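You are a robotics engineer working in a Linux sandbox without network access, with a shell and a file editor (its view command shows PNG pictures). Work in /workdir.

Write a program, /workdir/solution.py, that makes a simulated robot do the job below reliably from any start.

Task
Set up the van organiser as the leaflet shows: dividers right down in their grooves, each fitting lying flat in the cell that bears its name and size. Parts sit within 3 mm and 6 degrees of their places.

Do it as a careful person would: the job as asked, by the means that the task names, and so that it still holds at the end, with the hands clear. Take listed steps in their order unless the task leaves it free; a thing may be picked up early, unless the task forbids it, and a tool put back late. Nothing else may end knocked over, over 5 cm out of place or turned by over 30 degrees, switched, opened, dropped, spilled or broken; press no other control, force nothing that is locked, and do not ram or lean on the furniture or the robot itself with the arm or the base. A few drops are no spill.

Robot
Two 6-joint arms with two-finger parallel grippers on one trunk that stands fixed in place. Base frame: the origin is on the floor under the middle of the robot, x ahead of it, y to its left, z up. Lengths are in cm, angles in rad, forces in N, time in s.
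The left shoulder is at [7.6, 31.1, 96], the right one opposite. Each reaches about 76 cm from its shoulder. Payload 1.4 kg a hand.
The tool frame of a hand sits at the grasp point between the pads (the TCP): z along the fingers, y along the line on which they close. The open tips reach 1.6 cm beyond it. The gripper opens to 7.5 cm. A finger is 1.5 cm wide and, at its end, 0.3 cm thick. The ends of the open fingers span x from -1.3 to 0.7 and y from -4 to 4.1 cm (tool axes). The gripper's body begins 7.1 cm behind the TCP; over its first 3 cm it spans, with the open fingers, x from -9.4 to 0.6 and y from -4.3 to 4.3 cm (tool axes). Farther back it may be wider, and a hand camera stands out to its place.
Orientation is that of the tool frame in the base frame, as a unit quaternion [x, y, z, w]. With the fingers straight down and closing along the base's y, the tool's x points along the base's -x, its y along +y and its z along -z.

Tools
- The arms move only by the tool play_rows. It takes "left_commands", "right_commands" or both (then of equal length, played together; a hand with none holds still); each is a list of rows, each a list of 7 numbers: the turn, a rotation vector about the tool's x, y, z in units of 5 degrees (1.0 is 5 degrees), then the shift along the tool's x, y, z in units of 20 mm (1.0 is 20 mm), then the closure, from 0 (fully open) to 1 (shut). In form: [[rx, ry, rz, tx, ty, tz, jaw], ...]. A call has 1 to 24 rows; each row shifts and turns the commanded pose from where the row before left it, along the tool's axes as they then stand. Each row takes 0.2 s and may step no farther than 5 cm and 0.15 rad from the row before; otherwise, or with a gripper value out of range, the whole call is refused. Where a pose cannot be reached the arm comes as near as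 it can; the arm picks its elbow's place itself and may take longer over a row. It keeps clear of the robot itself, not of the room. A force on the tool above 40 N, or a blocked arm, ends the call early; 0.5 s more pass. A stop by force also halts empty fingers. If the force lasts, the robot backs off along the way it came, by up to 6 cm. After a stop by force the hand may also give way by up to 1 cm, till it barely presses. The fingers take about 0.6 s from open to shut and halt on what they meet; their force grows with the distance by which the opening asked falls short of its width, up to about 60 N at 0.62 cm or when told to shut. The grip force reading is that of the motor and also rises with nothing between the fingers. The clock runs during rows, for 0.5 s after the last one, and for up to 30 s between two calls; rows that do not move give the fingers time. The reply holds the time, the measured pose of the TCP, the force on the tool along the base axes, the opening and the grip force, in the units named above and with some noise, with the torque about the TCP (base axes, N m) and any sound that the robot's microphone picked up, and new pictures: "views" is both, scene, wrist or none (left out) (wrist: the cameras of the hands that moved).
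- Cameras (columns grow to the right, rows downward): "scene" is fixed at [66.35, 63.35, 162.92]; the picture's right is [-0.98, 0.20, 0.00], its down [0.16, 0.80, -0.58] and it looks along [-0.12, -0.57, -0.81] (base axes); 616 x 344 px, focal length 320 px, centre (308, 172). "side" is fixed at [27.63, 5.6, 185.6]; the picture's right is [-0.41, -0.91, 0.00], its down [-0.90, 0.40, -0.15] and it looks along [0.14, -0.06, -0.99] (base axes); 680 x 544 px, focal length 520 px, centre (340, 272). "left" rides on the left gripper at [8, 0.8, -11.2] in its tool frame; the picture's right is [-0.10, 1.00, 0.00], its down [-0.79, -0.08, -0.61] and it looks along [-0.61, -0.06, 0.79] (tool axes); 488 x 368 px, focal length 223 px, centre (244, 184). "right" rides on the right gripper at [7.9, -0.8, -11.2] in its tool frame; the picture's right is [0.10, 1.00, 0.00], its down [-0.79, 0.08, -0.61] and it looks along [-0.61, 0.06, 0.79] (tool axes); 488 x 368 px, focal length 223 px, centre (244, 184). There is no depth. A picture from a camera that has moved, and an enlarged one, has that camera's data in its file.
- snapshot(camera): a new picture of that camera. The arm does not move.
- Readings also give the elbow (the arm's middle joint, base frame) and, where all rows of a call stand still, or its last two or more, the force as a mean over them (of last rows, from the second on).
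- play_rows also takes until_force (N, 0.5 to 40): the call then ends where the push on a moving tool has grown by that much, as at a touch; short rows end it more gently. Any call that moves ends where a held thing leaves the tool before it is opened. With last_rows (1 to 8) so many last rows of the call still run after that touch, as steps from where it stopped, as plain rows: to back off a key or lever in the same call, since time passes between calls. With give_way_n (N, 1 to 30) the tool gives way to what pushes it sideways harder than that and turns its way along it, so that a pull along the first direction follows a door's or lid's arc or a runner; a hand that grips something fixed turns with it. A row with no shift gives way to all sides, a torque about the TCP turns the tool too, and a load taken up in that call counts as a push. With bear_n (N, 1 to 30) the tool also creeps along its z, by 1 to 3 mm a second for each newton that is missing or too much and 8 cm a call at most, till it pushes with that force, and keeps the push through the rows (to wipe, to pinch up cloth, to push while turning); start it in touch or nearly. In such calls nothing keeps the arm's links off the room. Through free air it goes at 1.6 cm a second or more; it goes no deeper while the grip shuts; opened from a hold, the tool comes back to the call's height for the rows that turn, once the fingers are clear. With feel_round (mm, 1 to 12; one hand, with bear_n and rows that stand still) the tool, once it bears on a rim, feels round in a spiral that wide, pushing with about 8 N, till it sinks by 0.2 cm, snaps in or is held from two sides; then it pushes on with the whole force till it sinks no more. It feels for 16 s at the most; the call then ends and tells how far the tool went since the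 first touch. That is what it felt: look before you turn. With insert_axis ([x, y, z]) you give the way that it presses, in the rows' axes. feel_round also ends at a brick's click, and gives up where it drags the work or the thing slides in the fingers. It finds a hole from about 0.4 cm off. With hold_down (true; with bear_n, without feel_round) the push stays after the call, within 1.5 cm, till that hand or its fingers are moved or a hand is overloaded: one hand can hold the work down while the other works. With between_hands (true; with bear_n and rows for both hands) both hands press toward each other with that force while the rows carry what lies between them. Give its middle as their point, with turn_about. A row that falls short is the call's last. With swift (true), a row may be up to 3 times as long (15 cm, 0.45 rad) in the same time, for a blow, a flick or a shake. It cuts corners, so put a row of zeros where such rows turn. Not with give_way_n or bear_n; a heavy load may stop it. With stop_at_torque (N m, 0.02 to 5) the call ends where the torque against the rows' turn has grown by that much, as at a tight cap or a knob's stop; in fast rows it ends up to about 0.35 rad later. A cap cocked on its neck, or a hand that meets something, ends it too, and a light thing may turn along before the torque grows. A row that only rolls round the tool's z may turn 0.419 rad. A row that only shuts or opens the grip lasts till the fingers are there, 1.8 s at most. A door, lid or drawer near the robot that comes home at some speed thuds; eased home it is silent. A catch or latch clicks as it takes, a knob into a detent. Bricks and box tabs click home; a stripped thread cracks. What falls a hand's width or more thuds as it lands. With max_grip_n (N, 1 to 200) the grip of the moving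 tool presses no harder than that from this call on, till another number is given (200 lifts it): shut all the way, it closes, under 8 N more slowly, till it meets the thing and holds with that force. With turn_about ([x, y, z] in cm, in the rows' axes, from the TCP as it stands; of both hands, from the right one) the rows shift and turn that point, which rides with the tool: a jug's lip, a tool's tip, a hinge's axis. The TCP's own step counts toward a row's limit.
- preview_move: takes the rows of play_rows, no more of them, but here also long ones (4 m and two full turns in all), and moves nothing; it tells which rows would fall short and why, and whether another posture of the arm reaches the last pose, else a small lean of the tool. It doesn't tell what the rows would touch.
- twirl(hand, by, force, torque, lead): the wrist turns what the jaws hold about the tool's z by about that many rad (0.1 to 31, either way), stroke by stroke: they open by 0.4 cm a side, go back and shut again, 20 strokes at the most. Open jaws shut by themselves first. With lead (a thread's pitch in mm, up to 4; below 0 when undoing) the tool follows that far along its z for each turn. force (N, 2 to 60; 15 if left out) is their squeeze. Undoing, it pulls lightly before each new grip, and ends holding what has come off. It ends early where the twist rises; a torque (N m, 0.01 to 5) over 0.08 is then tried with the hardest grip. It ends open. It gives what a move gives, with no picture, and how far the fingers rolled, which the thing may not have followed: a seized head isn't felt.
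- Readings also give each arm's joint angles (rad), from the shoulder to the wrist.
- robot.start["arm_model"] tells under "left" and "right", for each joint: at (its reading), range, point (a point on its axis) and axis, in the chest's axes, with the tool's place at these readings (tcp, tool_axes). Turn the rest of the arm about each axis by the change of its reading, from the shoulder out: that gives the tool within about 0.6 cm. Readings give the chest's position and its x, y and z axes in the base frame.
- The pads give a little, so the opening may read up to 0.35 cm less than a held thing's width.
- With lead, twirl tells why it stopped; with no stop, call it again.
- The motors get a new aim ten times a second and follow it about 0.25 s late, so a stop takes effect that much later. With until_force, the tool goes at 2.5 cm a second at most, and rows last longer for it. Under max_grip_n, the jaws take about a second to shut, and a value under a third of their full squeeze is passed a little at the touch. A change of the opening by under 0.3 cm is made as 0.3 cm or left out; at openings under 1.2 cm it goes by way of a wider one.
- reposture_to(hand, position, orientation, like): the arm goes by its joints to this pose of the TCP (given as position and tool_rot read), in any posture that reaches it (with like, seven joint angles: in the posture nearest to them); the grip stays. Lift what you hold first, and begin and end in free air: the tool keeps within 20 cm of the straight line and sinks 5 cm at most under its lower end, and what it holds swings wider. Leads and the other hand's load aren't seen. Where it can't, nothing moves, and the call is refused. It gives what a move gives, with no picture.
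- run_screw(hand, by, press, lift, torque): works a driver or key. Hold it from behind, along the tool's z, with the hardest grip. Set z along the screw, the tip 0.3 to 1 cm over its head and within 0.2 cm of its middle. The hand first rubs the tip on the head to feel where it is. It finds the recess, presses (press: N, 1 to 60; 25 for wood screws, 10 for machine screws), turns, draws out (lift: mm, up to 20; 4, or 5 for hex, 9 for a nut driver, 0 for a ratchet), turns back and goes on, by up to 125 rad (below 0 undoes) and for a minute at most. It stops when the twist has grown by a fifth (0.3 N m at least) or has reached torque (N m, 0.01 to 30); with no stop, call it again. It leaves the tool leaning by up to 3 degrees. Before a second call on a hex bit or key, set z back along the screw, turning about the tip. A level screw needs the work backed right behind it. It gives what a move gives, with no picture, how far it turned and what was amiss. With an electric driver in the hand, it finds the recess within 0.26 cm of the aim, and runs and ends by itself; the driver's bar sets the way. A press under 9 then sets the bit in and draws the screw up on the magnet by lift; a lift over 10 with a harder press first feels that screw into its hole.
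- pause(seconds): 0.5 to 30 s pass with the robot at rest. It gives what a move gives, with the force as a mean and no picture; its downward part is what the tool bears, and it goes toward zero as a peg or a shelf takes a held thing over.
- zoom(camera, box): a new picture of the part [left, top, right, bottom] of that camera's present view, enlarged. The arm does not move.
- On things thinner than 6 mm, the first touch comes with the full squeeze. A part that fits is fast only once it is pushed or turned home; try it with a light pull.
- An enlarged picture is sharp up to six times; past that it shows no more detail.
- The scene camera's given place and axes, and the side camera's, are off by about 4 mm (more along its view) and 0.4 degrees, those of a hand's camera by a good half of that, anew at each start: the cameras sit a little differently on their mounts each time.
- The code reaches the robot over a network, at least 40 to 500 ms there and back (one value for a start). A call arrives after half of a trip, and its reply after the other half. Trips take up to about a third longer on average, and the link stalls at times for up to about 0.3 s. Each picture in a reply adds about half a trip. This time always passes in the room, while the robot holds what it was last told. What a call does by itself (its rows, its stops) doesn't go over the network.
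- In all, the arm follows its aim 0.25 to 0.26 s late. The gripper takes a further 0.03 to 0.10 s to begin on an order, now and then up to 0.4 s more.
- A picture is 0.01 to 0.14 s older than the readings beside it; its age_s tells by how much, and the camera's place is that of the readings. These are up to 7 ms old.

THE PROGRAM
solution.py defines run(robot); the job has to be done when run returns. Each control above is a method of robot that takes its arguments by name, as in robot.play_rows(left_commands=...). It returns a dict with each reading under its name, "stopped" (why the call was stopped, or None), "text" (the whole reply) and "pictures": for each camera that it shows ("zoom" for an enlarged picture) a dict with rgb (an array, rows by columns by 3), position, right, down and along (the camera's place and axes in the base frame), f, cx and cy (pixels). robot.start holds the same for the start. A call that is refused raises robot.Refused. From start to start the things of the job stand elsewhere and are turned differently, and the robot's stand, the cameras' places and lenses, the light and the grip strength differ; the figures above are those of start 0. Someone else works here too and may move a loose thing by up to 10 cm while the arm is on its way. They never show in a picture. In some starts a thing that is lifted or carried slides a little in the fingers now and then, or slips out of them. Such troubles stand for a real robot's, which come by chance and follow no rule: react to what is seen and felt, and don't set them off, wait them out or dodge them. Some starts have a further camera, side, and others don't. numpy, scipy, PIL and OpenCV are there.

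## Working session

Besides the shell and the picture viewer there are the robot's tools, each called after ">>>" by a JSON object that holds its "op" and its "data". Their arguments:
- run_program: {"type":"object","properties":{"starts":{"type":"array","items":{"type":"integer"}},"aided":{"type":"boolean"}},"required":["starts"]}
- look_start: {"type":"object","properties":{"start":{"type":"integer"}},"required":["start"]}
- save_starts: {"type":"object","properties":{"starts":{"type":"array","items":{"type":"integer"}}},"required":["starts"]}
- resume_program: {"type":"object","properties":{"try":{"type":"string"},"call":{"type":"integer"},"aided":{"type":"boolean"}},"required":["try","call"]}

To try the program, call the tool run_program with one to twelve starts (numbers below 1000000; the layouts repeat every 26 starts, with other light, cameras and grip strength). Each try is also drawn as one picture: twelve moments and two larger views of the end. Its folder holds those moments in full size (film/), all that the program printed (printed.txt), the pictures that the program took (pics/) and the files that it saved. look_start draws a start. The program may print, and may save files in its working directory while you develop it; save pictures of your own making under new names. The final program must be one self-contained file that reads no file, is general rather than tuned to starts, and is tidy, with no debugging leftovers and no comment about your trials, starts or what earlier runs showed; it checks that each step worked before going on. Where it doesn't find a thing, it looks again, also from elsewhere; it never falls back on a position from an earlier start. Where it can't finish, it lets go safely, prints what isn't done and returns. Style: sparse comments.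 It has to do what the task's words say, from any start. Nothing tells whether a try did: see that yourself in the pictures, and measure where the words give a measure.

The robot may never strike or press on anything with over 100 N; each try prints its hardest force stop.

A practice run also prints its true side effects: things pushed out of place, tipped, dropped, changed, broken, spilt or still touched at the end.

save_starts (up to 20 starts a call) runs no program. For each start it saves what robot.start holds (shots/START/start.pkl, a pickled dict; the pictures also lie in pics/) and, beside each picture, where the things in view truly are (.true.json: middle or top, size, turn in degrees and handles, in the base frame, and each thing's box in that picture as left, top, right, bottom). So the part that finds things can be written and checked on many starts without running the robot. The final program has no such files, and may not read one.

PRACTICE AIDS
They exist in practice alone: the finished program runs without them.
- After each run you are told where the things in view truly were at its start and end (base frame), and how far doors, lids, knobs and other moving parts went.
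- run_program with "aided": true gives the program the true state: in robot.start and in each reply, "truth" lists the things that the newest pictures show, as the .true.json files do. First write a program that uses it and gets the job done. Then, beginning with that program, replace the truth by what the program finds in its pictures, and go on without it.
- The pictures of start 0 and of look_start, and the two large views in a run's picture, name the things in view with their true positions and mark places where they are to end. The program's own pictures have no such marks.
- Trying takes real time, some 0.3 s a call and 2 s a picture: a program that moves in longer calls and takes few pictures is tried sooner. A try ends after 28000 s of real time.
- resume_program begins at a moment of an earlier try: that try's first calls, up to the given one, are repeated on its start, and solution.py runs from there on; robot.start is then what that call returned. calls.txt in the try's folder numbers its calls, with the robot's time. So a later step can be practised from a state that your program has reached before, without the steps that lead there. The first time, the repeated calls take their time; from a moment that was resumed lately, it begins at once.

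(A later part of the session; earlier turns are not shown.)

```bash
cd /workdir && wc -l src/*.py && cat src/e_find.py
```

```text
   149 src/a_base.py
   334 src/b_things.py
   260 src/c_arm.py
   286 src/d_view.py
    17 src/dbgtool.py
   336 src/e_find.py
   182 src/f_plan.py
   271 src/g_look.py
   350 src/h_job.py
  2185 total
from d_view import *  #DEV

# ---------------------------------------------------------------- finding things

CELL = 0.25
MAP_X, MAP_Y = np.meshgrid(np.arange(-26, 40, CELL), np.arange(-60, 54, CELL), indexing='ij')


def ground_height(x, y):
    xy = np.stack([x, y], -1)
    board = TABLE[1, 2] * np.clip(box_distance(xy, BOARD[:, :2]) / 3 + 0.3, 0, 1)
    return np.where((np.abs(x) < HALF_X) & (np.abs(y) < HALF_Y), FLOOR, board)


def from_above(views, images, z):
    """The images' mean on the map, at height z; near and steep views count most."""
    points = np.stack([MAP_X, MAP_Y, 0 * MAP_X + z], -1)
    total, count = 0, 0
    for view, image in zip(views, images):
        way = view.eye - points
        value = sample(image, view.project(points))
        weight = view.shows(points) * (value != 0) * (unit(way)[..., 2] ** 2 * 30 / norm(way, axis=-1)) ** 2
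        total, count = total + weight * value, count + weight
    return np.float32(total / (count + 0.01))


def stencil(solids, size):
    """The solids round the origin, seen from above on the map's grid."""
    x, y = np.meshgrid(*[np.arange(-size, size + 0.01, CELL)] * 2, indexing='ij')
    points = np.c_[x.ravel(), y.ravel(), 0 * x.ravel()]
    return np.min([s.distance(points) for s in solids], 0).reshape(x.shape)


def best_match(image, kernels):
    """For each cell of the map, the best response to any of the kernels, and which that is."""
    responses = np.array([cv2.filter2D(image, -1, k * CELL ** 2, borderType=cv2.BORDER_CONSTANT) for k in kernels])
    return responses.max(0), responses.argmax(0)


def find_leaflet(views):
    """The pose of the middle of the leaflet's front foot, or None."""
    image = from_above(views, [v.grey for v in views], TABLE[1, 2])
    yaws, kernels = rad(np.arange(-16, 17, 1.0)), []
    for yaw in yaws:
        u, v = np.meshgrid(np.arange(-11, 11.01, CELL), np.arange(-26, 26.01, CELL), indexing='ij')
        d = box_distance(np.stack([u, v], -1) @ rot(EZ * yaw)[:2, :2], np.array([[0, -21.5], [30, 21.5]]))
        kernels.append(np.where(d < 0, 1.0, -1.0) * (np.abs(d) < 1.2) * (u * np.cos(yaw) + v * np.sin(yaw) < 4))
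    score, which = best_match(image, kernels)
    i = np.unravel_index(np.where(MAP_X > BOARD[1, 0], score, -1).argmax(), score.shape)
    dbg('leaflet', score[i], MAP_X[i], MAP_Y[i], np.degrees(yaws[which[i]]))  #DBG
    return flat(MAP_X[i], MAP_Y[i], TABLE[1, 2], yaws[which[i]]) if score[i] > 40 else None


def leaflet_solids(foot):
    lean = rad(20)
    face = foot @ frame(rot(EY * lean)) @ flat(1.2, 0, 15.5)
    return [Solid(face, (1.5, 21.9, 16)), Solid(foot @ flat(13, 0, 5), (9, 21.9, 5))]


def silhouette(view, solids):
    mask = np.zeros(view.covered.shape, np.float32)
    for solid in solids:
        points = solid.outline()
        depth = (points - view.eye) @ view.pose[:3, 2] - 3
        front, back = points[depth > 0], points[depth <= 0]
        share = depth[depth > 0, None] / (depth[depth > 0, None] - depth[depth <= 0])
        if len(front):
            cut = front[:, None] + share[..., None] * (back - front[:, None])
            paint(mask, view.project(np.r_[front, cut.reshape(-1, 3)]))
    return mask


def edges_in_view(view, edges, others):
    points, along, out, kind = edges
    use = view.shows(points)
    near = [s for s in others if s.bounds[1, 2] > points[:, 2].min() and box_distance(points.mean(0), s.bounds) < 14]
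    use &= ~hidden_by(near + view.screens, points, view.eye)
    points, uv = points[use], view.project(points[use])
    normal = unit(view.project(points + 0.01 * along[use]) - uv)[:, ::-1] * [-1, 1]
    normal *= np.where(dot(view.project(points + 0.01 * out[use]) - uv, normal) < 0, -1, 1)[:, None]
    return points, uv, normal, kind[use]


def by_colour(view, part, uv, normal, kind, reach):
    """Where along each normal the part's colour ends, in pixels, and how sure that is."""
    steps = np.linspace(-reach, reach, 25)
    total = np.cumsum(profiles(part.colour(view), uv, normal, steps, 1.0), 1) / 12
    top = total.max(1)
    sure = np.minimum(top, top - total[:, -1]).clip(0, 0.3) / 0.3
    return steps[total.argmax(1)] + reach / 24, (kind == 0) * sure


def by_contrast(view, part, uv, normal, kind, reach):
    """Where along each normal the sharpest edge or dark line lies, in pixels, and how sure that is."""
    steps = np.arange(-int(2 * reach) - 5, int(2 * reach) + 6) * 0.5
    level = gaussian_filter1d(np.log(profiles(view.rgb, uv, normal, steps, 3.0) + 8), 1.3, axis=1)
    bright = level.mean(-1)
    step = level[:, 6:-2] - level[:, 2:-6]
    step = np.abs(step.mean(-1)) + 1.5 * norm(step - step.mean(-1, keepdims=True), axis=-1)
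    line = (bright[:, :-8] + bright[:, 8:]) / 2 - bright[:, 4:-4]
    dark = np.minimum(bright[:, :-8], bright[:, 8:]) - bright[:, 4:-4]
    is_line = (kind == 2)[:, None]
    shift, strength = best_peak(np.where(is_line, line, step), np.where(is_line, 2 * dark, step), steps[4:-4], reach)
    return shift, (strength / 0.1).clip(0, 1) ** 2


def by_hue(view, part, uv, normal, kind, reach):
    """Where along each normal the yellow falls off, in pixels, and how sure that is."""
    steps = np.arange(-int(2 * reach) - 5, int(2 * reach) + 6) * 0.5
    rgb = gaussian_filter1d(profiles(view.rgb, uv, normal, steps, 1.5), 1.3, axis=1)
    level = rgb @ [0.15, 0.5, -1] / (rgb.mean((1, 2))[:, None] + 20)
    bright = np.log(rgb[..., :2].sum(-1) + 10)
    fall = np.where(kind[:, None] == 0, level[:, 2:-6] - level[:, 6:-2], np.abs(bright[:, 2:-6] - bright[:, 6:-2]))
    inside = np.maximum(*[sample(view.yellow, uv[:, None] + (steps[4:-4, None] - d) * normal[:, None]) for d in (1, 2)])
    shift, strength = best_peak(fall, fall * (inside > -0.9), steps[4:-4], reach)
    return shift, (strength / 0.12).clip(0, 1) ** 2


def fit_part(part, pose, views, others, stages, spread, axes=np.eye(4)):
    """Moves a part's pose till its edges meet those in the views. Returns it and the share of the edges met.

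    stages are pairs of a way to find edges and how far it looks.
    spread is the doubt of the pose given, along and about the axes, which ride with the part.
    """
    def misfit(view, local, found, normal, sure, scale):
        seen = apply(inv(view.pose) @ held, local)
        g = view.f / scale / seen[:, 2:] * np.c_[normal, -dot(normal, seen[:, :2]) / seen[:, 2]]
        g = g @ view.pose[:3, :3].T @ held[:3, :3]
        miss = dot(found - view.project(apply(held, local)), normal) / scale
        return np.c_[g, np.cross(local, g)], miss, sure, 0 * miss + 0.3 / scale

    start, back, share = pose @ axes, inv(axes), 0.0
    held = start
    for measure, reach in stages:
        sights = []
        for view in views:
            points, uv, normal, kind = edges_in_view(view, part.edges(held @ back, view.eye), others)
            if len(points) >= 12:
                scale = view.f / ((points - view.eye) @ view.pose[:3, 2]).mean()
                shift, sure = measure(view, part, uv, normal, kind, max(reach * scale, 1.5))
                sights.append((view, apply(inv(held), points), uv + shift[:, None] * normal, normal, sure, scale))
        if not sights:
            return held @ back, 0.0
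        for _ in range(4):
            J, miss, sure, blur = map(np.concatenate, zip(*[misfit(*sight) for sight in sights]))
            weight = sure / (1 + (miss / (0.4 * reach)) ** 2) ** 2 / (0.6 * reach + blur) ** 2
            H = J.T @ (J * weight[:, None]) + np.diag(1 / spread ** 2)
            held = held @ twist(np.linalg.solve(H, J.T @ (weight * miss) - untwist(inv(start) @ held) / spread ** 2))
        share = (sure * (np.abs(miss) < 0.35 * reach)).sum() / max(len(miss), 25)
    pose = held @ back
    return pose, (share + yellowness(pose, views, others)) / 2 if part.kind == 'divider' else share


def yellowness(pose, views, others):
    """The share of a divider's top edge, or of its face, that has its colour."""
    top = np.linspace([-4.3, 0, 1.8], [4.3, 0, 1.8], 20)
    shares = []
    for view, points in itertools.product(views, (apply(pose, top), apply(pose, Divider.points))):
        seen = view.shows(points) & ~hidden_by(others + view.screens, points, view.eye)
        shares.append((seen & (sample(view.yellow, view.project(points)) > -0.5)).sum() / max(seen.sum(), 8))
    return np.reshape(shares, (-1, 2)).max(1).mean()


def bevels_below(pose, views):
    """Whether more is missing of the two corners at a divider's -z than of those at its +z."""
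    inward, total = np.arange(-0.25, 0.9, 0.02), 0
    for view, x, z in itertools.product(views, (1, -1), (1, -1)):
        u, v = np.meshgrid(x * (Divider.HALF[0] - inward), z * (Divider.HALF[2] - inward))
        points = apply(pose, np.stack([u, 0 * u, v], -1))
        patch = (sample(view.yellow, view.project(points)) + 1) / 2
        if view.shows(points).all() and patch[-12:, -12:].mean() > 0.8 and patch[:4, :4].mean() < 0.2:
            total -= z * np.clip((np.outer(patch[:, -12:].mean(1), patch[-12:].mean(0)) - patch).sum() * 0.02 ** 2, 0, 0.04) - z * 0.015
    dbg('    bevels', total)  #DBG
    return total > 0


def best_fit(fits):
    return max(fits, key=lambda fit: fit[1])


ROUGH = [(by_colour, reach) for reach in (1.1, 1.0, 0.8, 0.6, 0.5)]
FINE = [(by_contrast, reach) for reach in (0.35, 0.3, 0.2, 0.15, 0.1)]
YELLOW = [(by_hue, reach) for reach in (1.0, 0.7, 0.5, 0.3, 0.2, 0.12, 0.1)]
SLID = np.array([1.5, 1.5, 0.03, 0.02, 0.02, 0.4])
LYING = np.array([0.5, 0.5, 0.005, 0.001, 0.001, 0.1])
NUDGED = np.array([0.6, 0.6, 0.06, 0.02, 0.02, 0.15])
LOOSE = np.array([1.5, 1.5, 0.4, 0.2, 0.2, 0.4])
GRIPPED = np.array([0.3, 0.1, 0.3, 0.05, 0.15, 0.04])
SWUNG = np.array([1.2, 0.2, 1.2, 0.1, 0.6, 0.1])
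TOPPLED = np.array([0.5, 0.8, 0.8, 0.15, 0.15, 0.15])
EDGE_ON = np.array([0.08, 0.4, 0.08, 0.03, 0.008, 0.03])
FACE_ON = np.array([0.4, 0.02, 0.4, 0.005, 0.08, 0.005])
IN_PLANE = np.array([1.0, 0.02, 1.0, 0.005, 0.25, 0.003])


def cover(part, pose, views, others):
    """The share of the part's outline that has its colour, less the share that hasn't, and how well it was seen."""
    total, count = 0, 1e-6
    solids = part.solids(pose)
    near = [s for s in others if s.bounds[1, 2] > pose[2, 3] and box_distance(pose[:3, 3], s.bounds) < 12]
    for view in views:
        mask = silhouette(view, solids)
        way = view.eye - pose[:3, 3]
        front = [s for s in near if dot(np.clip(pose[:3, 3], *s.bounds)[:2] - pose[:2, 3], way[:2]) > 0]
        image = part.colour(view) * (1 - silhouette(view, front))
        uv = view.project(np.vstack([s.outline() for s in solids]))
        seen = (mask * (image != 0)).sum() / (mask.sum() + 1)
        weight = (seen * ((uv > 0) & (uv < view.size)).all(1).mean()) ** 6 * unit(way)[2] ** 2 * (30 / norm(way)) ** 2
        total, count = total + weight * (mask * image).sum() / (seen * mask.sum() + 1), count + weight
    return total / count, count


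def find_fittings(parts, views, others):
    """Poses for those of the parts that show in the views and are none of the other solids."""
    thin = [np.ones((int(0.45 * v.f / v.eye[2]) + 1,) * 2) for v in views]
    standing = [s for s in others if s.bounds[1, 2] > 0.6]
    images = [cv2.morphologyEx(v.grey, cv2.MORPH_OPEN, k) * (1 - silhouette(v, standing)) for v, k in zip(views, thin)]
    ground = ground_height(MAP_X, MAP_Y)
    image = from_above(views, images, ground + 1.1) - 0.1
    yaws = rad(np.arange(0, 360, 12))
    matches = []
    for part in parts:
        shapes = [stencil(part.solids(flat(0, 0, 0, yaw) @ flat(*-part.middle)), 5.5) for yaw in yaws]
        matches.append(best_match(image, [np.float32(d < -0.1) for d in shapes]))
    peak = np.max([score / area(part) ** 0.5 for part, (score, _) in zip(parts, matches)], 0)
    spots, scores, taken = [], [], []
    while len(spots) < len(parts) + 4 and peak.max() > 0.4:
        i = np.unravel_index(peak.argmax(), peak.shape)
        apart = np.hypot(MAP_X - MAP_X[i], MAP_Y - MAP_Y[i])
        near = best_views(views, np.array([MAP_X[i], MAP_Y[i], 1.0]), 3)
        poses, worth = [], []
        for part, (score, which) in zip(parts, matches):
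            j = np.unravel_index(np.where(apart < 2.6, score, -99).argmax(), score.shape)
            pose = flat(MAP_X[j], MAP_Y[j], ground[j] + part.radius, yaws[which[j]]) @ flat(*-part.middle)
            share = 0
            if score[j] / area(part) ** 0.5 > 0.55 * peak[i]:
                fits = [fit_part(part, pose, [v], standing, ROUGH, SLID)[0] for v in near]
                covers = np.array([cover(part, p, [v], standing) for p, v in zip(fits, near)]).reshape(-1, 2)
                share = covers[:, 0] @ covers[:, 1] / (covers[:, 1].sum() + 0.003)
                pose = fits[covers[:, 1].argmax()] if fits else pose
            poses.append(pose)
            worth.append((share - 0.05) * area(part))
        k = np.argmax(worth)
        middle = apply(poses[k], parts[k].middle[None])[0]
        if clearance(taken, poses[k][None], parts[k].balls)[0] > -1.2:
            taken += parts[k].solids(poses[k])
            spots.append((middle, poses))
            scores.append(worth)
        cells = np.c_[MAP_X[apart < 9], MAP_Y[apart < 9], 0 * apart[apart < 9] + middle[2]]
        peak[apart < 9] *= np.min([s.distance(cells) for s in parts[k].solids(poses[k])], 0) > 1.2
        peak[apart < 3] = 0
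    scores = np.reshape(scores, (-1, len(parts)))
    dbg('spots', np.c_[np.reshape([m for m, _ in spots], (-1, 3)), scores].round(1))  #DBG
    return {parts[k]: spots[i][1][k] for i, k in zip(*linear_sum_assignment(-scores.clip(0))) if scores[i, k] > 0}


def best_views(views, point, count):
    ring = point + 4.0 * radial(np.arange(8) * np.pi / 4)[0]
    worth = np.array([v.shows(ring).mean() ** 4 * unit(v.eye - point)[2] ** 2 / norm(v.eye - point) ** 2 for v in views])
    return [views[i] for i in np.argsort(-worth)[:count] if worth[i] > 0.1 * worth.max()]


def refine(part, pose, view, others, tray):
    """The exact pose of a fitting that lies about there, perhaps aslant, and the share of its edges that were met."""
    def fit(start, stages=ROUGH[2:] + FINE, spread=LOOSE):
        return fit_part(part, start, [view], others, stages, spread)

    best = fit(pose)
    middle = apply(pose, part.middle[None])[0]
    for axis in radial(np.arange(6) * np.pi / 3)[0]:
        if best[1] < 0.78:
            tilted = frame(rot(axis * 0.35), middle + 0.3 * EZ * (middle[2] < 0.7)) @ flat(*-middle) @ pose
            beside = laid_flat(part, moved(pose, 1.3 * axis), tray)
            best = best_fit([best, fit(tilted), fit(beside, ROUGH[1:] + FINE, SLID)])
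    best = best_fit([best, fit(best[0], FINE)])
    level = laid_flat(part, best[0], tray)
    if abs(level[2, 3] - best[0][2, 3]) < 0.5 and gap(level, part.upright(best[0]))[1] < 0.08:
        lying = fit(level, FINE, LYING)
        return lying if lying[1] > best[1] - 0.08 else best
    return best


def laid_flat(part, pose, tray):
    """The pose of a fitting that lies flat on whatever is under it."""
    pose = part.upright(pose)
    middle = apply(pose, part.middle[None])[0]
    height = TABLE[1, 2] * (box_distance(middle[:2], BOARD[:, :2]) > 0)
    if (np.abs(apply(inv(tray), middle[None])[0, :2]) < (HALF_X, HALF_Y)).all():
        height = FLOOR
    return flat(*middle[:2], height + part.radius, np.arctan2(pose[1, 0], pose[0, 0])) @ flat(*-part.middle)


def find_stray(part, views, alike, others, rng):
    """The pose of a part that may lie anyhow, or None. alike are the solids that might be taken for it."""
    def evidence(points):
        shown = np.array([view.shows(points) for view in views])
        values = np.array([sample(image, view.project(points)) for view, image in zip(views, images)])
        return np.float32((shown * values).sum(0) / (shown.sum(0) + 1))

    def score(poses):
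        cells = np.round((apply(poses, part.points - part.middle) - corner) / 0.25).astype(int)
        return volume[tuple(np.clip(cells, 0, np.array(volume.shape) - 1).T)].mean(0)

    images = []
    for view in views:
        thin = np.ones((int(0.4 * view.f / view.eye[2]) + 1,) * 2)
        image = cv2.morphologyEx(part.colour(view), cv2.MORPH_OPEN, thin) if part.kind != 'divider' else part.colour(view)
        image = np.maximum(image, 0.7 * silhouette(view, [s for s in others if s.bounds[1, 2] > 0.6]) - 1)
        images.append(np.where(cv2.dilate(silhouette(view, alike), thin) > 0, np.minimum(image, 0), image))
    x, y, z = np.meshgrid(MAP_X[::2, 0], MAP_Y[0, ::2], np.arange(-1, 7.1, 0.6), indexing='ij')
    rough = gaussian_filter(evidence(np.stack([x, y, z], -1)).clip(0) ** 2, (3, 3, 1.5), mode='constant')
    best = 0.25, None
    for _ in range(4):
        i = np.unravel_index(rough.argmax(), rough.shape)
        peak = np.array([x[i], y[i], z[i]])
        rough[np.hypot(x - x[i], y - y[i]) < 5] = 0
        corner = np.r_[peak[:2] - 8, -1.75]
        cells = corner + np.moveaxis(np.indices((65, 65, 52)), 0, -1) * 0.25
        near = [s for s in others if box_distance(peak, s.bounds) < 9]
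        inside = np.min([s.distance(cells.reshape(-1, 3)) for s in near], 0).reshape(cells.shape[:3]) < -0.15
        volume = gaussian_filter(np.where(inside, -1, evidence(cells)), 0.6)
        poses = frame(Rotation.from_quat(rng.normal(size=(20000, 4))).as_matrix(), peak + rng.normal(0, 1.2, (20000, 3)))
        poses = poses[np.argsort(-score(poses))[:240]]
        for size in np.geomspace(0.7, 0.08, 14):
            steps = twist(rng.normal(0, size, (16, len(poses), 6)) * [1, 1, 1, 0.3, 0.3, 0.3] * (np.arange(16) > 0)[:, None, None])
            scores = score((poses @ steps).reshape(-1, 4, 4)).reshape(16, -1)
            poses = (poses @ steps[scores.argmax(0), np.arange(len(poses))])[np.argsort(-scores.max(0))[:int(0.8 * len(poses))]]
        dbg('    stray', part.name, peak, scores.max(), poses[0, :3, 3])  #DBG
        if scores.max() > best[0]:
            best = scores.max(), part.upright(poses[0] @ flat(*-part.middle))
    return best[1]


def area(part):
    return 2 * part.radius * (len(part.arms) * part.reach - (len(part.arms) - 2) * part.radius)
```

```bash
cd /workdir && cat src/g_look.py
```

```text
from e_find import *  #DEV
from f_plan import *  #DEV

# ---------------------------------------------------------------- getting about and looking

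class Bench:
    """The two arms, what they have seen and how they get about."""

    def __init__(self, robot):
        self.robot, self.rng = robot, np.random.default_rng(0)
        pictures = robot.start['pictures']
        tray = rough_tray([View(p, camera_pose(p)) for name, p in pictures.items() if name in ('scene', 'side')], WORK_AREA)
        self.arms = [Arm(robot, name, inv(tray)) for name in ('left', 'right')]
        self.arms[1].twin, self.arms[0].twin = self.arms
        self.dividers = [Divider(groove(row, y)) for row, ys in GROOVES.items() for y in ys]
        self.fittings = [Fitting(kind, size) for size in (22, 15) for kind in CELLS]
        self.parts = self.dividers + self.fittings
        self.fixed = [Solid.upright(box) for box in (BOARD, TABLE, NEIGHBOURS, *RAILS, *CHOCKS)]
        self.fixed.append(Solid.upright(TRUNK).placed(inv(tray)))
        self.tray, self.tray_lost, self.slide = np.eye(4), False, np.zeros(3)
        self.unseen = [Solid.upright([[-22, -56, 0], [24, 50, 5]])]
        self.leaflet = [Solid.upright([[18, -40, 0], [45, 40, 30]])]
        self.busy = None

    @property
    def clock(self):
        return max(arm.reply['clock'] for arm in self.arms)

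    @staticmethod
    def shapes(parts, but=None):
        return [s for p in parts if p is not but and p.pose is not None for s in p.solids(p.pose)]

    def solids(self, but=None):
        return self.fixed + self.leaflet + [wall.placed(self.tray) for wall in TRAY] + self.shapes(self.parts, but)

    def obstacles(self, arm):
        unseen = self.unseen * any(part.pose is None for part in self.parts)
        return self.solids(arm.load) + arm.twin.solids() + unseen

    def in_tray(self, pose):
        return pose is not None and (np.abs((inv(self.tray) @ pose)[:2, 3]) < (HALF_X, HALF_Y)).all()

    def shift_tray(self, tray):
        for part in self.parts:
            if self.in_tray(part.pose):
                part.pose = tray @ inv(self.tray) @ part.pose
        self.tray = tray
        for arm in self.arms:
            arm.carry()

    def park(self, arm):
        goal = inverse(frame(DOWN, (23, 48 * arm.side, 100)), arm.side)
        if np.abs(goal - arm.q).max() > 0.1:
            self.travel(arm, goal)

    def use(self, arm):
        if not arm.twin.load:
            self.park(arm.twin)
        self.busy = arm

    def correct(self, part, pose):
        part.pose = pose
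        for arm in self.arms:
            if arm.load is part:
                arm.grip = inv(arm.tool) @ pose

    def travel(self, arm, goal):
        for q in route(arm, goal, self.obstacles(arm)):
            arm.swing(q)

    def sight(self, arm, picture):
        """The camera's pose on the tray, from the picture, or None if the tray isn't seen well enough."""
        back, sure = inv(self.tray), len(arm.model.sights) >= 4
        guess = back @ arm.tool @ arm.model.mount
        solids = [solid.placed(back) for solid in self.shapes(self.parts) + arm.twin.solids()]
        dump('look', arm.name, arm.q, arm.lean, arm.width, picture, solids, guess, arm.reply.get('truth'), self.slide, arm.model.base0, arm.model.mount0, bool(arm.load))  #DBG
        fit = best_tray_fit(View(picture, guess, arm.model.mount, arm.width), solids, self.rng, self.tray_lost or not sure)
        lifted = sure and np.abs(apply(guess @ inv(fit.pose), WALLS[:, 0])[:, 2]).max() > 1.5 + stretch(arm.q)
        seen = fit.good and not lifted and (fit.firm or (sure and not self.tray_lost))
        self.tray_lost = not seen and (self.tray_lost or (sure and (fit.missing or (lifted and fit.firm))))
        dbg('      look', arm.name, 'no tray' if not seen else ((fit.pose @ inv(guess) @ back @ arm.tool)[:3, 3] - (back @ arm.tool)[:3, 3]) * 10, np.array(fit[2:]), 'MISSING' * int(self.tray_lost))  #DBG
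        return fit if seen else None

    def learn(self, arm, fit):
        """Shares the error of the camera's expected pose between the arm's model and the tray's place."""
        G = untwist(inv(fit.pose) @ twist(np.eye(6)[[0, 1, 5]] * 1e-4) @ fit.pose).T * 1e4
        miss = untwist(inv(self.tray @ fit.pose) @ arm.tool @ arm.model.mount)
        wide, doubt = np.diag([2, 2, 0.1]) ** 2, np.diag([0.15] * 3 + [0.004] * 3) ** 2
        x, y, yaw = wide @ G.T @ np.linalg.solve(fit.covariance + doubt + G @ wide @ G.T, miss)
        if self.slide.any() and (np.hypot(x, y) > 0.6 + 1.5 * stretch(arm.q) or abs(yaw) > 0.025):
            dbg('SHOVED', x, y, yaw, fit.firm)  #DBG
            if not fit.firm:
                self.tray_lost = True
                return
            self.shift_tray(self.tray @ flat(x, y, 0, yaw))
        G = G * self.slide
        x, y, yaw = self.slide * (G.T @ arm.model.learn(arm.q, arm.lean, self.tray @ fit.pose, fit.covariance + G @ G.T))
        self.shift_tray(self.tray @ flat(x, y, 0, yaw))

    def look(self, arm, guide=True):
        """A picture from the hand. Only a guide corrects what is known; else the picture is posed by the tray."""
        arm.send([], 1, views='wrist')
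        picture = arm.reply['pictures'][arm.name]
        fit = self.sight(arm, picture)
        if fit and guide:
            self.learn(arm, fit)
        pose = self.tray @ fit.pose if fit and not guide else arm.tool @ arm.model.mount
        view = View(picture, pose, arm.model.mount, arm.width, self.tray)
        view.screens = arm.twin.solids()
        view.picture = picture; view.truth = arm.reply.get('truth'); view.width = arm.width; watch_truth(view.truth)  #DBG
        return view

    def find_tray(self, arms):
        """If the tray is no longer where it was, looks for it from high up."""
        views = []
        for y in (0, 0, 14, -14):
            if self.tray_lost:
                arm = self.aim(arms, apply(self.tray, y * EY[None])[0], (37, 33, 29), [view.eye for view in views])
                views += [self.look(arm)] if arm else []
                if arm and self.tray_lost:
                    self.shift_tray(rough_tray(views, np.zeros(3)))
                    self.look(arm)
                dbg('FIND TRAY', self.tray[:3, 3], self.tray_lost)  #DBG
        if self.tray_lost:
            raise Hopeless('the tray was not found')

    def look_closely(self, arm, part, guide=True):
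        """An enlarged picture of where the part is thought to be."""
        view = self.look(arm, guide)
        if self.tray_lost:
            raise Trouble('the tray has moved')
        uv = view.project(np.vstack([s.outline() for s in part.solids(part.pose)]))
        low, high = np.clip([uv.min(0), uv.max(0)], 0, view.size)
        margin = 1.3 * view.f / norm(part.pose[:3, 3] - view.eye)
        half = view.size * np.clip((((high - low) / 2 + margin) / view.size).max(), 1 / 12, 1 / 2)
        middle = np.clip((low + high) / 2, half, view.size - half)
        reply = self.robot.zoom(camera=arm.name, box=[int(round(v)) for v in np.r_[middle - half, middle + half]])
        close = View(reply['pictures']['zoom'], view.pose, view.mount, arm.width, self.tray)
        close.screens, close.whole = view.screens, view
        close.picture = reply['pictures']['zoom']; close.truth = view.truth; close.width = arm.width  #DBG
        return close

    def aim(self, arms, point, distances, unlike=(), side=EZ):
        """Brings the camera of the first of the arms that can to look at a point. Returns that arm, or None."""
        for arm, distance in itertools.product(arms, distances):
            berth = [Solid(s.pose, s.half + 2.5) for s in arm.twin.solids()[1:] if arm.twin.load]
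            q = viewpoint(arm, point, distance, self.obstacles(arm) + berth, unlike, side)
            if q is not None:
                with contextlib.suppress(Trouble):
                    self.use(arm)
                    arm.closure = 1.0
                    self.travel(arm, q)
                    return arm
        return None

    def nearest(self, point):
        return sorted(self.arms, key=lambda arm: norm(arm.shoulder - point) - 8 * (arm is self.busy))

    def calibrate(self, arm):
        """Looks at the tray from several sides till the arm's model is good."""
        eyes = []
        for x, y, distance in ((-3, 3, 33), (-4, 8, 26), (0, -2, 28), (-5, 9, 22), (2, 6, 24), (-4, 2, 22), (0, 0, 32),
                               (-5, 12, 30), (-5, -4, 30), (0, 8, 28)):
            if len(arm.model.sights) < 6 and self.aim([arm], np.array([x, y * arm.side, 0.0]), [distance], eyes):
                eyes.append(self.look(arm).eye)
        if len(arm.model.sights) < 4:
            raise Hopeless('the tray was not found')

    def sweep(self, arm, earlier=()):
        """Pictures of this arm's half of the bench."""
        spots = (-13, 10), (-11, 35), (12, 36), (13, 22), (-2, 46), (15, 0)
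        eyes = [view.eye for view in earlier]
        return [self.look(arm) for x, y in spots if self.aim([arm], np.array([x, y * arm.side, 0.0]), [31], eyes)]

    def survey(self):
        views = []
        for arm in self.arms[::-1]:
            self.calibrate(arm)
            views += self.sweep(arm)
        self.slide = np.array([0.1, 0.1, 0.005])
        foot = find_leaflet(views)
        if foot is not None:
            self.leaflet = leaflet_solids(foot)
        for divider, y in zip(self.dividers, RACK_Y):
            divider.pose = flat(RACK_X, y, Divider.HALF[2])
        for part, pose in find_fittings(self.fittings, views, self.solids()).items():
            part.pose = pose

    def inspect(self, part):
        """Takes a close look at a part and corrects its pose; False if it isn't about there."""
        pose, share = (self.inspect_divider if part.kind == 'divider' else self.inspect_fitting)(part)
        if share < part.PROOF:
            self.lose(part)
        else:
            self.correct(part, part.upright(pose))
        return part.pose is not None

    def view_of(self, part, side=EZ):
        """A list with a close view of the part, from elsewhere than the last ones; empty if none can be had."""
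        middle = apply(part.pose, part.middle[None])[0]
        arm = self.aim([arm for arm in self.nearest(middle) if not arm.load], middle, (22, 19, 27, 33), part.eyes[-2:], side)
        views = [self.look_closely(arm, part)] if arm else []
        part.eyes += [view.eye for view in views]
        return views

    def inspect_fitting(self, part):
        best = part.pose, 0.0
        for _ in range(3):
            for view in self.view_of(part) if best[1] < 0.78 else ():
                fit = refine(part, part.pose, view, self.solids(part), self.tray)
                note('inspect', view, part, *fit, self.solids(part))  #DBG
                best = best_fit([best, fit])
                part.pose = best[0] if best[1] > part.PROOF else part.pose
        return best

    def inspect_divider(self, part):
        """Seen from both sides. A divider that is about in a groove and about down is right in it."""
        views = [view for way in (0.6, -0.6) for view in self.view_of(part, unit(EZ + way * part.pose[:3, 1] * [1, 1, 0]))]
        for view in views * int(self.in_tray(part.pose)):
            view.pose = self.tray @ inv(view.tray) @ view.pose
        others, seats = self.solids(part), self.tray @ SEATS
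        far, turn = gap(seats, part.pose)
        starts = [(part.pose, s + YELLOW[:5]) for s in ([], ROUGH)] + [(part.pose, YELLOW[3:5])]
        fits = [fit_part(part, start, views, others, stages, TOPPLED) for start, stages in starts]
        for seat in seats[(far < 2.5) & (turn < 0.6)]:
            pose, share = fit_part(part, seat, views, others, YELLOW[3:5], TOPPLED / 4)
            fits.append((pose, share + 0.08))
        pose, share = best_fit(fits)
        for view in views: note('inspect', view, part, pose, share, others)  #DBG
        if abs(pose[2, 2]) < 0.9 and not bevels_below(pose, views):
            pose = pose @ frame(rot(EX * np.pi))
        seated = (np.abs(untwist(inv(seats) @ pose)) < (0.8, 0.4, 0.25, 0.2, 0.05, 0.1)).all(1)
        return seats[seated.argmax()] if seated.any() else pose, share

    @staticmethod
    def lose(part):
        part.pose, part.last = None, part.pose[:3, 3] * [1, 1, 0]

    def search(self, part):
        """Looks for a part, first round where it last was and then all over the bench, twice."""
        views = []
        for wide in (False, True, True)[part.last is None:]:
            if wide:
                for arm in self.nearest(np.zeros(3)):
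                    views += self.sweep(arm, views)
            else:
                for out in radial(np.arange(5) * 2 * np.pi / 5)[0]:
                    eyes = [view.eye for view in views]
                    arm = self.aim(self.nearest(part.last), part.last + 3 * out, (30, 25, 35), eyes, unit(EZ + 0.5 * out))
                    views += [self.look(arm)] if arm else []
            dump('search', [(v.picture, v.pose, v.mount, v.width, v.tray) for v in views], views[-1].truth, part.name, [(p.name, p.pose) for p in self.parts], self.tray, self.leaflet)  #DBG
            if part.kind == 'divider':
                part.pose = find_stray(part, views, self.leaflet + self.shapes(self.dividers), self.solids(), self.rng)
            else:
                self.match_fittings(views)
            if part.pose is not None and self.inspect(part):
                return True
        return False

    def match_fittings(self, views):
        """Checks the fittings whose places seem empty, and finds all that are missing, large ones first."""
        for part in self.fittings:
            if part.pose is not None:
                share, weight = cover(part, part.pose, views, self.solids(part))
                dbg('    cover', part.name, share, weight)  #DBG
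                if weight > 0.5 and share < -0.1:
                    self.inspect(part)
        for part in sorted(self.fittings, key=area, reverse=True):
            if part.pose is None:
                alike = self.fixed[2:3] + self.leaflet + self.shapes(self.fittings)
                part.pose = find_stray(part, views, alike, self.solids(), self.rng)
```

```bash
cd /workdir && cat src/h_job.py
```

```text
from g_look import *  #DEV

# ---------------------------------------------------------------- the job

PATIENCE = 7000  # seconds


class Job(Bench):
    def opening(self, arm, tool, away, width, part):
        """As wide as the fingers can open here with room to spare."""
        tools = moved(tool, np.outer((0, 1, 2), away))
        rooms = [clearance(self.solids(part), tools, hand_balls(width + play, arm.side), 0.3).min() + 0.01 * play
                 for play in (PLAY, 1.4, 2.0)]
        return min(7.5, width + (PLAY, 1.4, 2.0)[np.argmax(rooms)])

    def home_in(self, arm, part, edgewise):
        """Corrects the pose of a part that the hand is about to take."""
        view, others = self.look_closely(arm, part), self.solids(part)
        if part.kind == 'divider':
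            pose, share = fit_part(part, part.pose, [view], others, YELLOW, FACE_ON if edgewise else EDGE_ON)
        else:
            pose, share = best_fit(fit_part(part, part.pose, [view], others, s, NUDGED) for s in (FINE, ROUGH[2:] + FINE))
        note('home', view, part, pose, share, others)  #DBG
        if share < part.PROOF - 0.1:
            raise Trouble(f'the {part.name} has gone')
        self.correct(part, pose)

    def pick(self, part, move):
        arm, grasp, planned = move.arm, move.grasp, part.pose
        tips = apply(grasp.pose, 1.2 * EZ[None])
        edgewise = part.kind == 'divider' and grasp.width > 1

        def stance(back, up=0):
            """The planned grasp, following the part's place and heading but not its slant."""
            turn = rot(EZ * rotvec(part.pose[:3, :3] @ planned[:3, :3].T)[2]) @ planned[:3, :3]
            R = turn @ grasp.pose[:3, :3]
            return frame(R, apply(part.pose, tips)[0] - 1.2 * R[:, 2] + back * turn @ grasp.away + up * EZ)

        self.use(arm)
        width = self.opening(arm, stance(0), planned[:3, :3] @ grasp.away, grasp.span, part)
        arm.closure = 1 - width / 7.5
        self.travel(arm, arm.joints(stance(2.5, 2.5)))
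        for back in (2.5, 0):
            self.home_in(arm, part, edgewise)
            room = clearance(self.solids(part), stance(0)[None], hand_balls(width, arm.side))[0]
            if room < -0.2 or gap(planned, part.pose)[1] > 0.15 or joint_room(arm.joints(stance(0))) < 0.01:
                raise Trouble(f'the {part.name} lies differently')
            arm.line(stance(back), 0.7)
            arm.settle(stance(back), EZ, tries=4 if back else 6)
        there = arm.settle(stance(0), EZ, (0.3, 0.3, 0.25, 0.05, 0.05, 0.04), 6)
        dbg('    at', (untwist(inv(stance(0)) @ arm.tool) * [10, 10, 10, 57, 57, 57]).round(1), there, arm.q)  #DBG
        if not there and (np.abs(arm.tool - stance(0))[:3, 3] > (0.8, 0.8, 0.45)).any():
            raise Trouble('the hand met something')
        if edgewise:
            arm.settle(stance(0), EZ, (0.15, 0.15, 0.2, 0.012, 0.012, 0.03), 6)
            arm.line(stance(-0.7), 0.25, free=False)
            dbg('    pressed', (untwist(inv(stance(0)) @ arm.tool) * [10, 10, 10, 57, 57, 57]).round(1), arm.reply[arm.name + '_wrist_force'])  #DBG
        arm.open_to(0, max_grip_n=25 if edgewise else 200)
        dbg('    shut', arm.width, grasp.width, (untwist(inv(stance(0)) @ arm.tool) * [10, 10, 10, 57, 57, 57]).round(1))  #DBG
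        if not max(0.07, grasp.width - 0.5) < arm.width < grasp.width + (0.04 if grasp.width < 3 else 0.3):
            arm.open_to(width)
            raise Trouble(f'the {part.name} was missed')
        grip = inv(arm.tool) @ part.pose @ frame(p=tips[0]) @ flat(0, 0, 0, grasp.skew) @ frame(p=-tips[0])
        arm.take(part, moved(grip, -EY * apply(grip, tips * (part.kind != 'coupling'))[0, 1]))
        giver, low = arm.twin, arm.tool
        if giver.load:
            giver.load = None
            giver.open_to(giver.width + 2)
            giver.line(giver.tool @ flat(0, 0, -5))
            self.use(arm)
        self.rise(arm)
        if part.kind == 'divider' and self.in_tray(planned) and planned[2, 3] < RIM:
            self.look(arm)
            if self.tray_lost:
                arm.line(low, 0.5, free=False)
                raise Trouble('the divider is stuck in the tray')

    def rise(self, arm):
        """Straight up, till the fingers and what they hold are over the tray's rim."""
        part = arm.load
        lowest = min(s.bounds[0, 2] for s in part.solids(part.pose)) if part else arm.tool[2, 3] - 1.6
        if lowest < FLOOR + LIFT:
            arm.line(moved(arm.tool, EZ * max(1.5, FLOOR + LIFT - lowest)))

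    def fit_held(self, arm, views, tries):
        """The first good fit of the held part by ever wider searches, or else the best."""
        part = arm.load
        pose, share, others = part.pose, 0.0, self.solids(part)
        for stages, spread in tries:
            if share < part.PROOF + 0.12:
                fit = fit_part(part, part.pose, views, others, stages, spread, inv(arm.grip) @ flat(0, 0, 1.2))
                pose, share = fit if fit[1] > share + 0.1 else (pose, share)
        for view in views: note('grip', view, part, pose, share, others)  #DBG
        return pose, share

    def check_grip(self, arm):
        """Whether the hand's own camera shows the fitting about where it was in the fingers."""
        part = arm.load
        pose, share = self.fit_held(arm, [self.look_closely(arm, part)], [(FINE, GRIPPED / 2), (FINE, GRIPPED)])
        if share > part.PROOF:
            arm.take(part, inv(arm.tool) @ pose)
        return share > part.PROOF

    def check_from_side(self, arm):
        """Sees with the other hand how the part sits in the fingers."""
        part = arm.load
        if part.kind == 'divider':
            self.look(arm)
            views, tries = [], [(stages + YELLOW[2:], IN_PLANE) for stages in ([], ROUGH)]
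        else:
            views, tries = [self.look_closely(arm, part)], [(FINE, GRIPPED), (ROUGH + FINE, 3 * GRIPPED), (2 * ROUGH + FINE, SWUNG)]
        views.append(self.look_closely(arm.twin, part, guide=False))
        pose, share = self.fit_held(arm, views, tries)
        if share > part.PROOF - 0.1:
            arm.take(part, inv(arm.tool) @ pose)

    def lay(self, arm, part, place, careful):
        def stance(up):
            return moved(place() @ inv(arm.grip), up * EZ)

        arm.line(stance(0.9), 0.7)
        if not self.check_grip(arm) and careful:
            raise Trouble(f'the {part.name} has slid in the fingers')
        arm.line(stance(0.1), 0.5)
        arm.settle(stance(0.04), apply(arm.grip, part.middle[None])[0], (0.06, 0.06, 0.08, 0.03, 0.03, 0.02))
        dbg('    down', (untwist(inv(place()) @ part.pose) * [10, 10, 10, 57, 57, 57]).round(1), arm.reply[arm.name + '_wrist_force'])  #DBG
        if part.pose[2, 3] > place()[2, 3] + 0.6:
            raise Trouble(f'the {part.name} does not go down')

    def slot(self, arm, part, place):
        """The near corner goes in first and up to its wall, so that the far corner clears the other wall."""
        near = -np.sign(place()[:3, 0] @ self.tray[:3, 0])
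        corners = Divider.HALF * [[near, 0, -1], [-near, 0, -1]]

        def stance(depth, shift, lean):
            turn = frame(rot(EY * near * rad(lean)), corners[0] + [near * shift, 0, RIM - FLOOR - depth])
            return place() @ turn @ flat(*-corners[0]) @ inv(arm.grip)

        arm.line(stance(-0.5, -0.2, 5), 0.5)
        self.check_from_side(arm)
        point = apply(arm.grip, corners)[0]
        arm.settle(stance(-0.3, -0.2, 5), point, (0.08, 0.06, 0.15, 0.03, 0.012, 0.012))
        for depth, shift, lean, tries in ((0.4, -0.2, 5, 2), (0.42, 0.12, 5, 2), (1.3, 0.18, 5, 0), (2.3, 0.2, 0, 0)):
            goal = stance(depth, shift, lean)
            arm.line(goal, 0.3, free=False)
            arm.settle(goal, point, (0.12, 0.15, 0.12, 0.04, 0.02, 0.02), tries, limit=1.2)
            arm.settle(goal, point, (0.24, 0.22, 0.35, 0.04, 0.03, 0.02), 3 * (depth < 2), limit=1.2)
            short = apply(arm.tool, point[None])[0] - apply(goal, point[None])[0]
            dbg('    slot', depth, (short * 10).round(1), (untwist(inv(goal) @ arm.tool)[3:] * 57).round(1), arm.reply[arm.name + '_wrist_force'], truly(self, arm))  #DBG
            if depth < 2 and (short[2] > 0.7 or abs(short[1]) > 0.4):
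                raise Trouble('the divider is not in its groove')
        self.check_from_side(arm)
        ends = apply(inv(place()) @ part.pose, corners) - corners
        dbg('    ends', ends.ravel() * 10)  #DBG
        if np.abs(ends[:, 1]).max() > 0.3 or ends[:, 2].max() > 2.6:
            raise Trouble('the divider is not in its groove')

    def stages(self, part, cells=True):
        """Places where a part can wait."""
        if part.kind != 'divider':
            places = free_places(part, self.solids(part), self.arms, self.tray, self.rng)
            elsewhere = norm(places[:, :2, 3] - part.pose[:2, 3], axis=1) > 5 * bool(part.failed)
            return [place for place in places[elsewhere] if cells or not self.in_tray(place)]
        places = self.tray @ np.array([groove(-1, y) for y in SPARE_GROOVES])
        return places[clearance(self.shapes(self.parts, part), places, part.balls) > 0.5]

    def place_for_grip(self, arm, grasp, places):
        """The best of the places for the held part as it sits in the fingers, or None."""
        part = arm.load
        held = Grasps(inv(arm.grip)[None], grasp.away[None], np.array([grasp.width - 0.4]), 0)
        options = [place @ turn for place in places for turn in part.turns]
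        solids = self.solids(part)
        best = cheapest([grasp_costs(arm, held, moved(place, 0.15 * EZ), solids, 0.01)[0] for place in options], 1)
        return options[best[0]] if len(best) else None

    def place(self, part, move):
        """Sets the held part down as planned or, if that won't work, wherever it can wait."""
        arm, spot, tray = move.arm, move.place, move.tray

        def place():
            return self.tray @ inv(tray) @ spot if self.in_tray(spot) else spot

        for attempt in range(7):
            try:
                self.find_tray([arm])
                if attempt > 3 or self.place_for_grip(arm, move.grasp, [place()]) is None:
                    spare = self.place_for_grip(arm, move.grasp, self.stages(part))
                    spot, tray = (spot, tray) if spare is None else (spare, self.tray)
                    self.use(arm)
                self.travel(arm, arm.joints(moved(place() @ inv(arm.grip), (LIFT + 0.3) * EZ)))
                in_view = part.kind != 'divider' and self.check_grip(arm)
                if part.kind == 'coupling' or not in_view:
                    side = unit(EZ - 1.1 * arm.side * self.tray[:3, 1])
                    self.aim([arm.twin], part.pose[:3, 3] - 1.8 * EZ, (29, 33, 38, 25), side=side)
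                    self.check_from_side(arm)
                if self.place_for_grip(arm, move.grasp, [place()]) is None and attempt < 2:
                    raise Trouble(f'the {part.name} has slid in the fingers')
                self.slot(arm, part, place) if part.kind == 'divider' else self.lay(arm, part, place, in_view and attempt < 1)
                break
            except Trouble as trouble:
                dbg('TROUBLE placing', part.name, trouble)  #DBG
                if not arm.holding:
                    raise trouble
                self.rise(arm)
        else:
            raise Trouble(f'the {part.name} could not be set down')
        away = place()[:3, :3] @ move.grasp.away
        arm.load, part.pose = None, place()
        if part.kind != 'divider':
            arm.open_to(arm.width + 0.4, rest=5)  # a gap so small that nothing rolls away
        arm.open_to(self.opening(arm, arm.tool, away, move.grasp.width, part))
        arm.line(moved(arm.tool, 2.5 * away), 0.7)
        self.rise(arm)

    def let_go(self):
        """Lowers whatever is held till it touches, opens and brings the hands up."""
        for arm in self.arms:
            with contextlib.suppress(Trouble):
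                if arm.holding:
                    steps = moved(arm.tool, -np.outer(np.arange(0.25, 25, 0.25), EZ))
                    free = clearance(self.solids(arm.load), steps, arm.balls()) > 0
                    arm.line(steps[free.argmin()], 0.5, free=False)
            with contextlib.suppress(Trouble):
                if arm.load:
                    if not arm.holding:
                        self.lose(arm.load)
                    arm.load = None
                    arm.open_to(arm.width + PLAY)
                self.rise(arm)

    def hold_out(self, part):
        """Takes a fallen divider in any way and holds it upright in the air for the other hand."""
        g, solids = part.makeshift, self.solids(part)
        costs = np.array([wariness(part, arm, g) + grasp_costs(arm, g, part.pose, solids) for arm in self.arms])
        if not np.isfinite(costs.min()):
            raise Trouble('the hands cannot get at the divider')
        k, i = np.unravel_index(costs.argmin(), costs.shape)
        giver, taker = self.arms[k], self.arms[1 - k]
        dbg('PUT hold out', giver.name, costs.min(), part.pose[:3, 3], part.pose[:3, 1], g[i].width, g[i].pose[:3, 3], g[i].pose[:3, 2])  #DBG
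        part.failed.append((giver, g[i].pose))
        self.pick(part, Move(arm=giver, grasp=g[i]))
        q = plan_handover(giver, taker, self.obstacles(giver), self.rng)
        if q is None:
            raise Trouble('the divider cannot be handed over')
        self.travel(giver, q)
        if not self.inspect(part):
            raise Trouble('the divider has slid in the fingers')

    def shift(self, part, direct=True):
        """One pick and place, towards the part's target."""
        def plan():
            return plan_move(self.arms, part, self.tray @ part.target, self.solids(part), self.stages(part, direct), direct)

        move = plan()
        if part.kind == 'divider' and move.arm is None and abs(part.pose[2, 2]) < 0.97:
            self.hold_out(part)
            move = plan()
        elif part.kind != 'divider' and move.cost > 10:
            add_grasps(self.arms, part, self.solids(part), self.rng)
            move = plan()
        part.hemmed_in = move.arm is None
        if part.hemmed_in:
            raise Trouble(f'the hands cannot get at the {part.name}')
        move.tray = self.tray
        dbg('PUT', part.name, move.arm.name, round(move.cost, 1), 'from', part.pose[:3, 3].round(1), 'to', move.place[:3, 3].round(1), 'w', move.grasp.width, 'skew', round(float(move.grasp.skew), 2), 'gc', round(float(move.grasp.cost), 1), 'z', (part.pose @ move.grasp.pose)[:3, 2], max(a.reply['clock'] for a in self.arms))  #DBG
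        part.failed.append((move.arm, move.grasp.pose))
        self.pick(part, move)
        self.place(part, move)
        part.failed.pop()
        part.detours = move.detour * (part.detours + 1)

    def in_the_way(self, part):
        """A stray part that lies in this one's place or, where the hands have no room, beside it or its place."""
        for other in self.parts:
            if other is not part and other.pose is not None and not self.in_place(other):
                at_target, beside = clearance(self.shapes([other]), np.array([self.tray @ part.target, part.pose]), part.balls, 9)
                if at_target < -0.1 or (part.hemmed_in and other.kind != 'divider' and min(at_target, beside) < 4):
                    part.hemmed_in = False
                    return other
        return None

    def in_place(self, part, share=1.0):
        """Whether a part is within that share of the allowed error."""
        if part.pose is None:
            return False
        targets = self.tray @ part.target @ part.turns
        target = targets[gap(targets, part.pose)[1].argmin()]
        off = apply(inv(target) @ part.pose, part.middle[None])[0] - part.middle
        return norm(off) < 0.3 * share and gap(target, part.pose)[1] < rad(6) * share

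    def locate(self, part):
        if self.clock > PATIENCE:
            raise Hopeless('it is taking too long')
        self.find_tray(self.arms)
        return (part.pose is not None and self.inspect(part)) or self.search(part)

    def set_aside(self, part):
        for _ in range(3):
            try:
                return self.locate(part) and self.shift(part, direct=False)
            except Trouble as trouble:
                dbg('TROUBLE', part.name, trouble)  #DBG
                self.let_go()

    def is_done(self, part, share):
        """Whether a part is seen in its place. One that seems only just off gets a second look."""
        return any(self.locate(part) and self.in_place(part, share) for k in range(2) if k == 0 or self.in_place(part, 2.2))

    def put(self, part, share):
        """Looks and moves by turns till the part is seen in its place. Returns how many moves it began."""
        for moves in range(9):
            try:
                if self.is_done(part, max(share, min(0.9, 0.42 + 0.07 * moves))) or part.pose is None or moves == 8:
                    dbg('DONE', part.name, moves, self.clock)  #DBG
                    break
                other = self.in_the_way(part)
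                self.set_aside(other) if other else self.shift(part)
            except Trouble as trouble:
                dbg('TROUBLE', part.name, trouble)  #DBG
                self.let_go()
        return moves

    def work(self):
        self.survey()
        for part in self.fittings:
            with contextlib.suppress(Trouble):
                if part.kind == 'coupling' and self.locate(part) and abs(part.pose[2, 0]) > 0.1:
                    self.set_aside(part)
        for share in (0.66, 0.8, 0.85, 0.9):
            dbg('ROUND')  #DBG
            if not sum(self.put(part, share) for part in self.parts):
                break

    def finish(self):
        self.let_go()
        for arm in self.arms:
            with contextlib.suppress(Trouble):
                self.park(arm)
        left = [part.name for part in self.parts if not self.in_place(part)]
        print('Not in place: ' + ', '.join(left) if left else 'All dividers and fittings are in place.')


def run(robot):
    job = Job(robot)
    try:
        job.work()
    except Exception as trouble:
        import traceback; dbg('CRASH', traceback.format_exc())  #DBG
        print(f'Stopped: {trouble}.')
    job.finish()
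```

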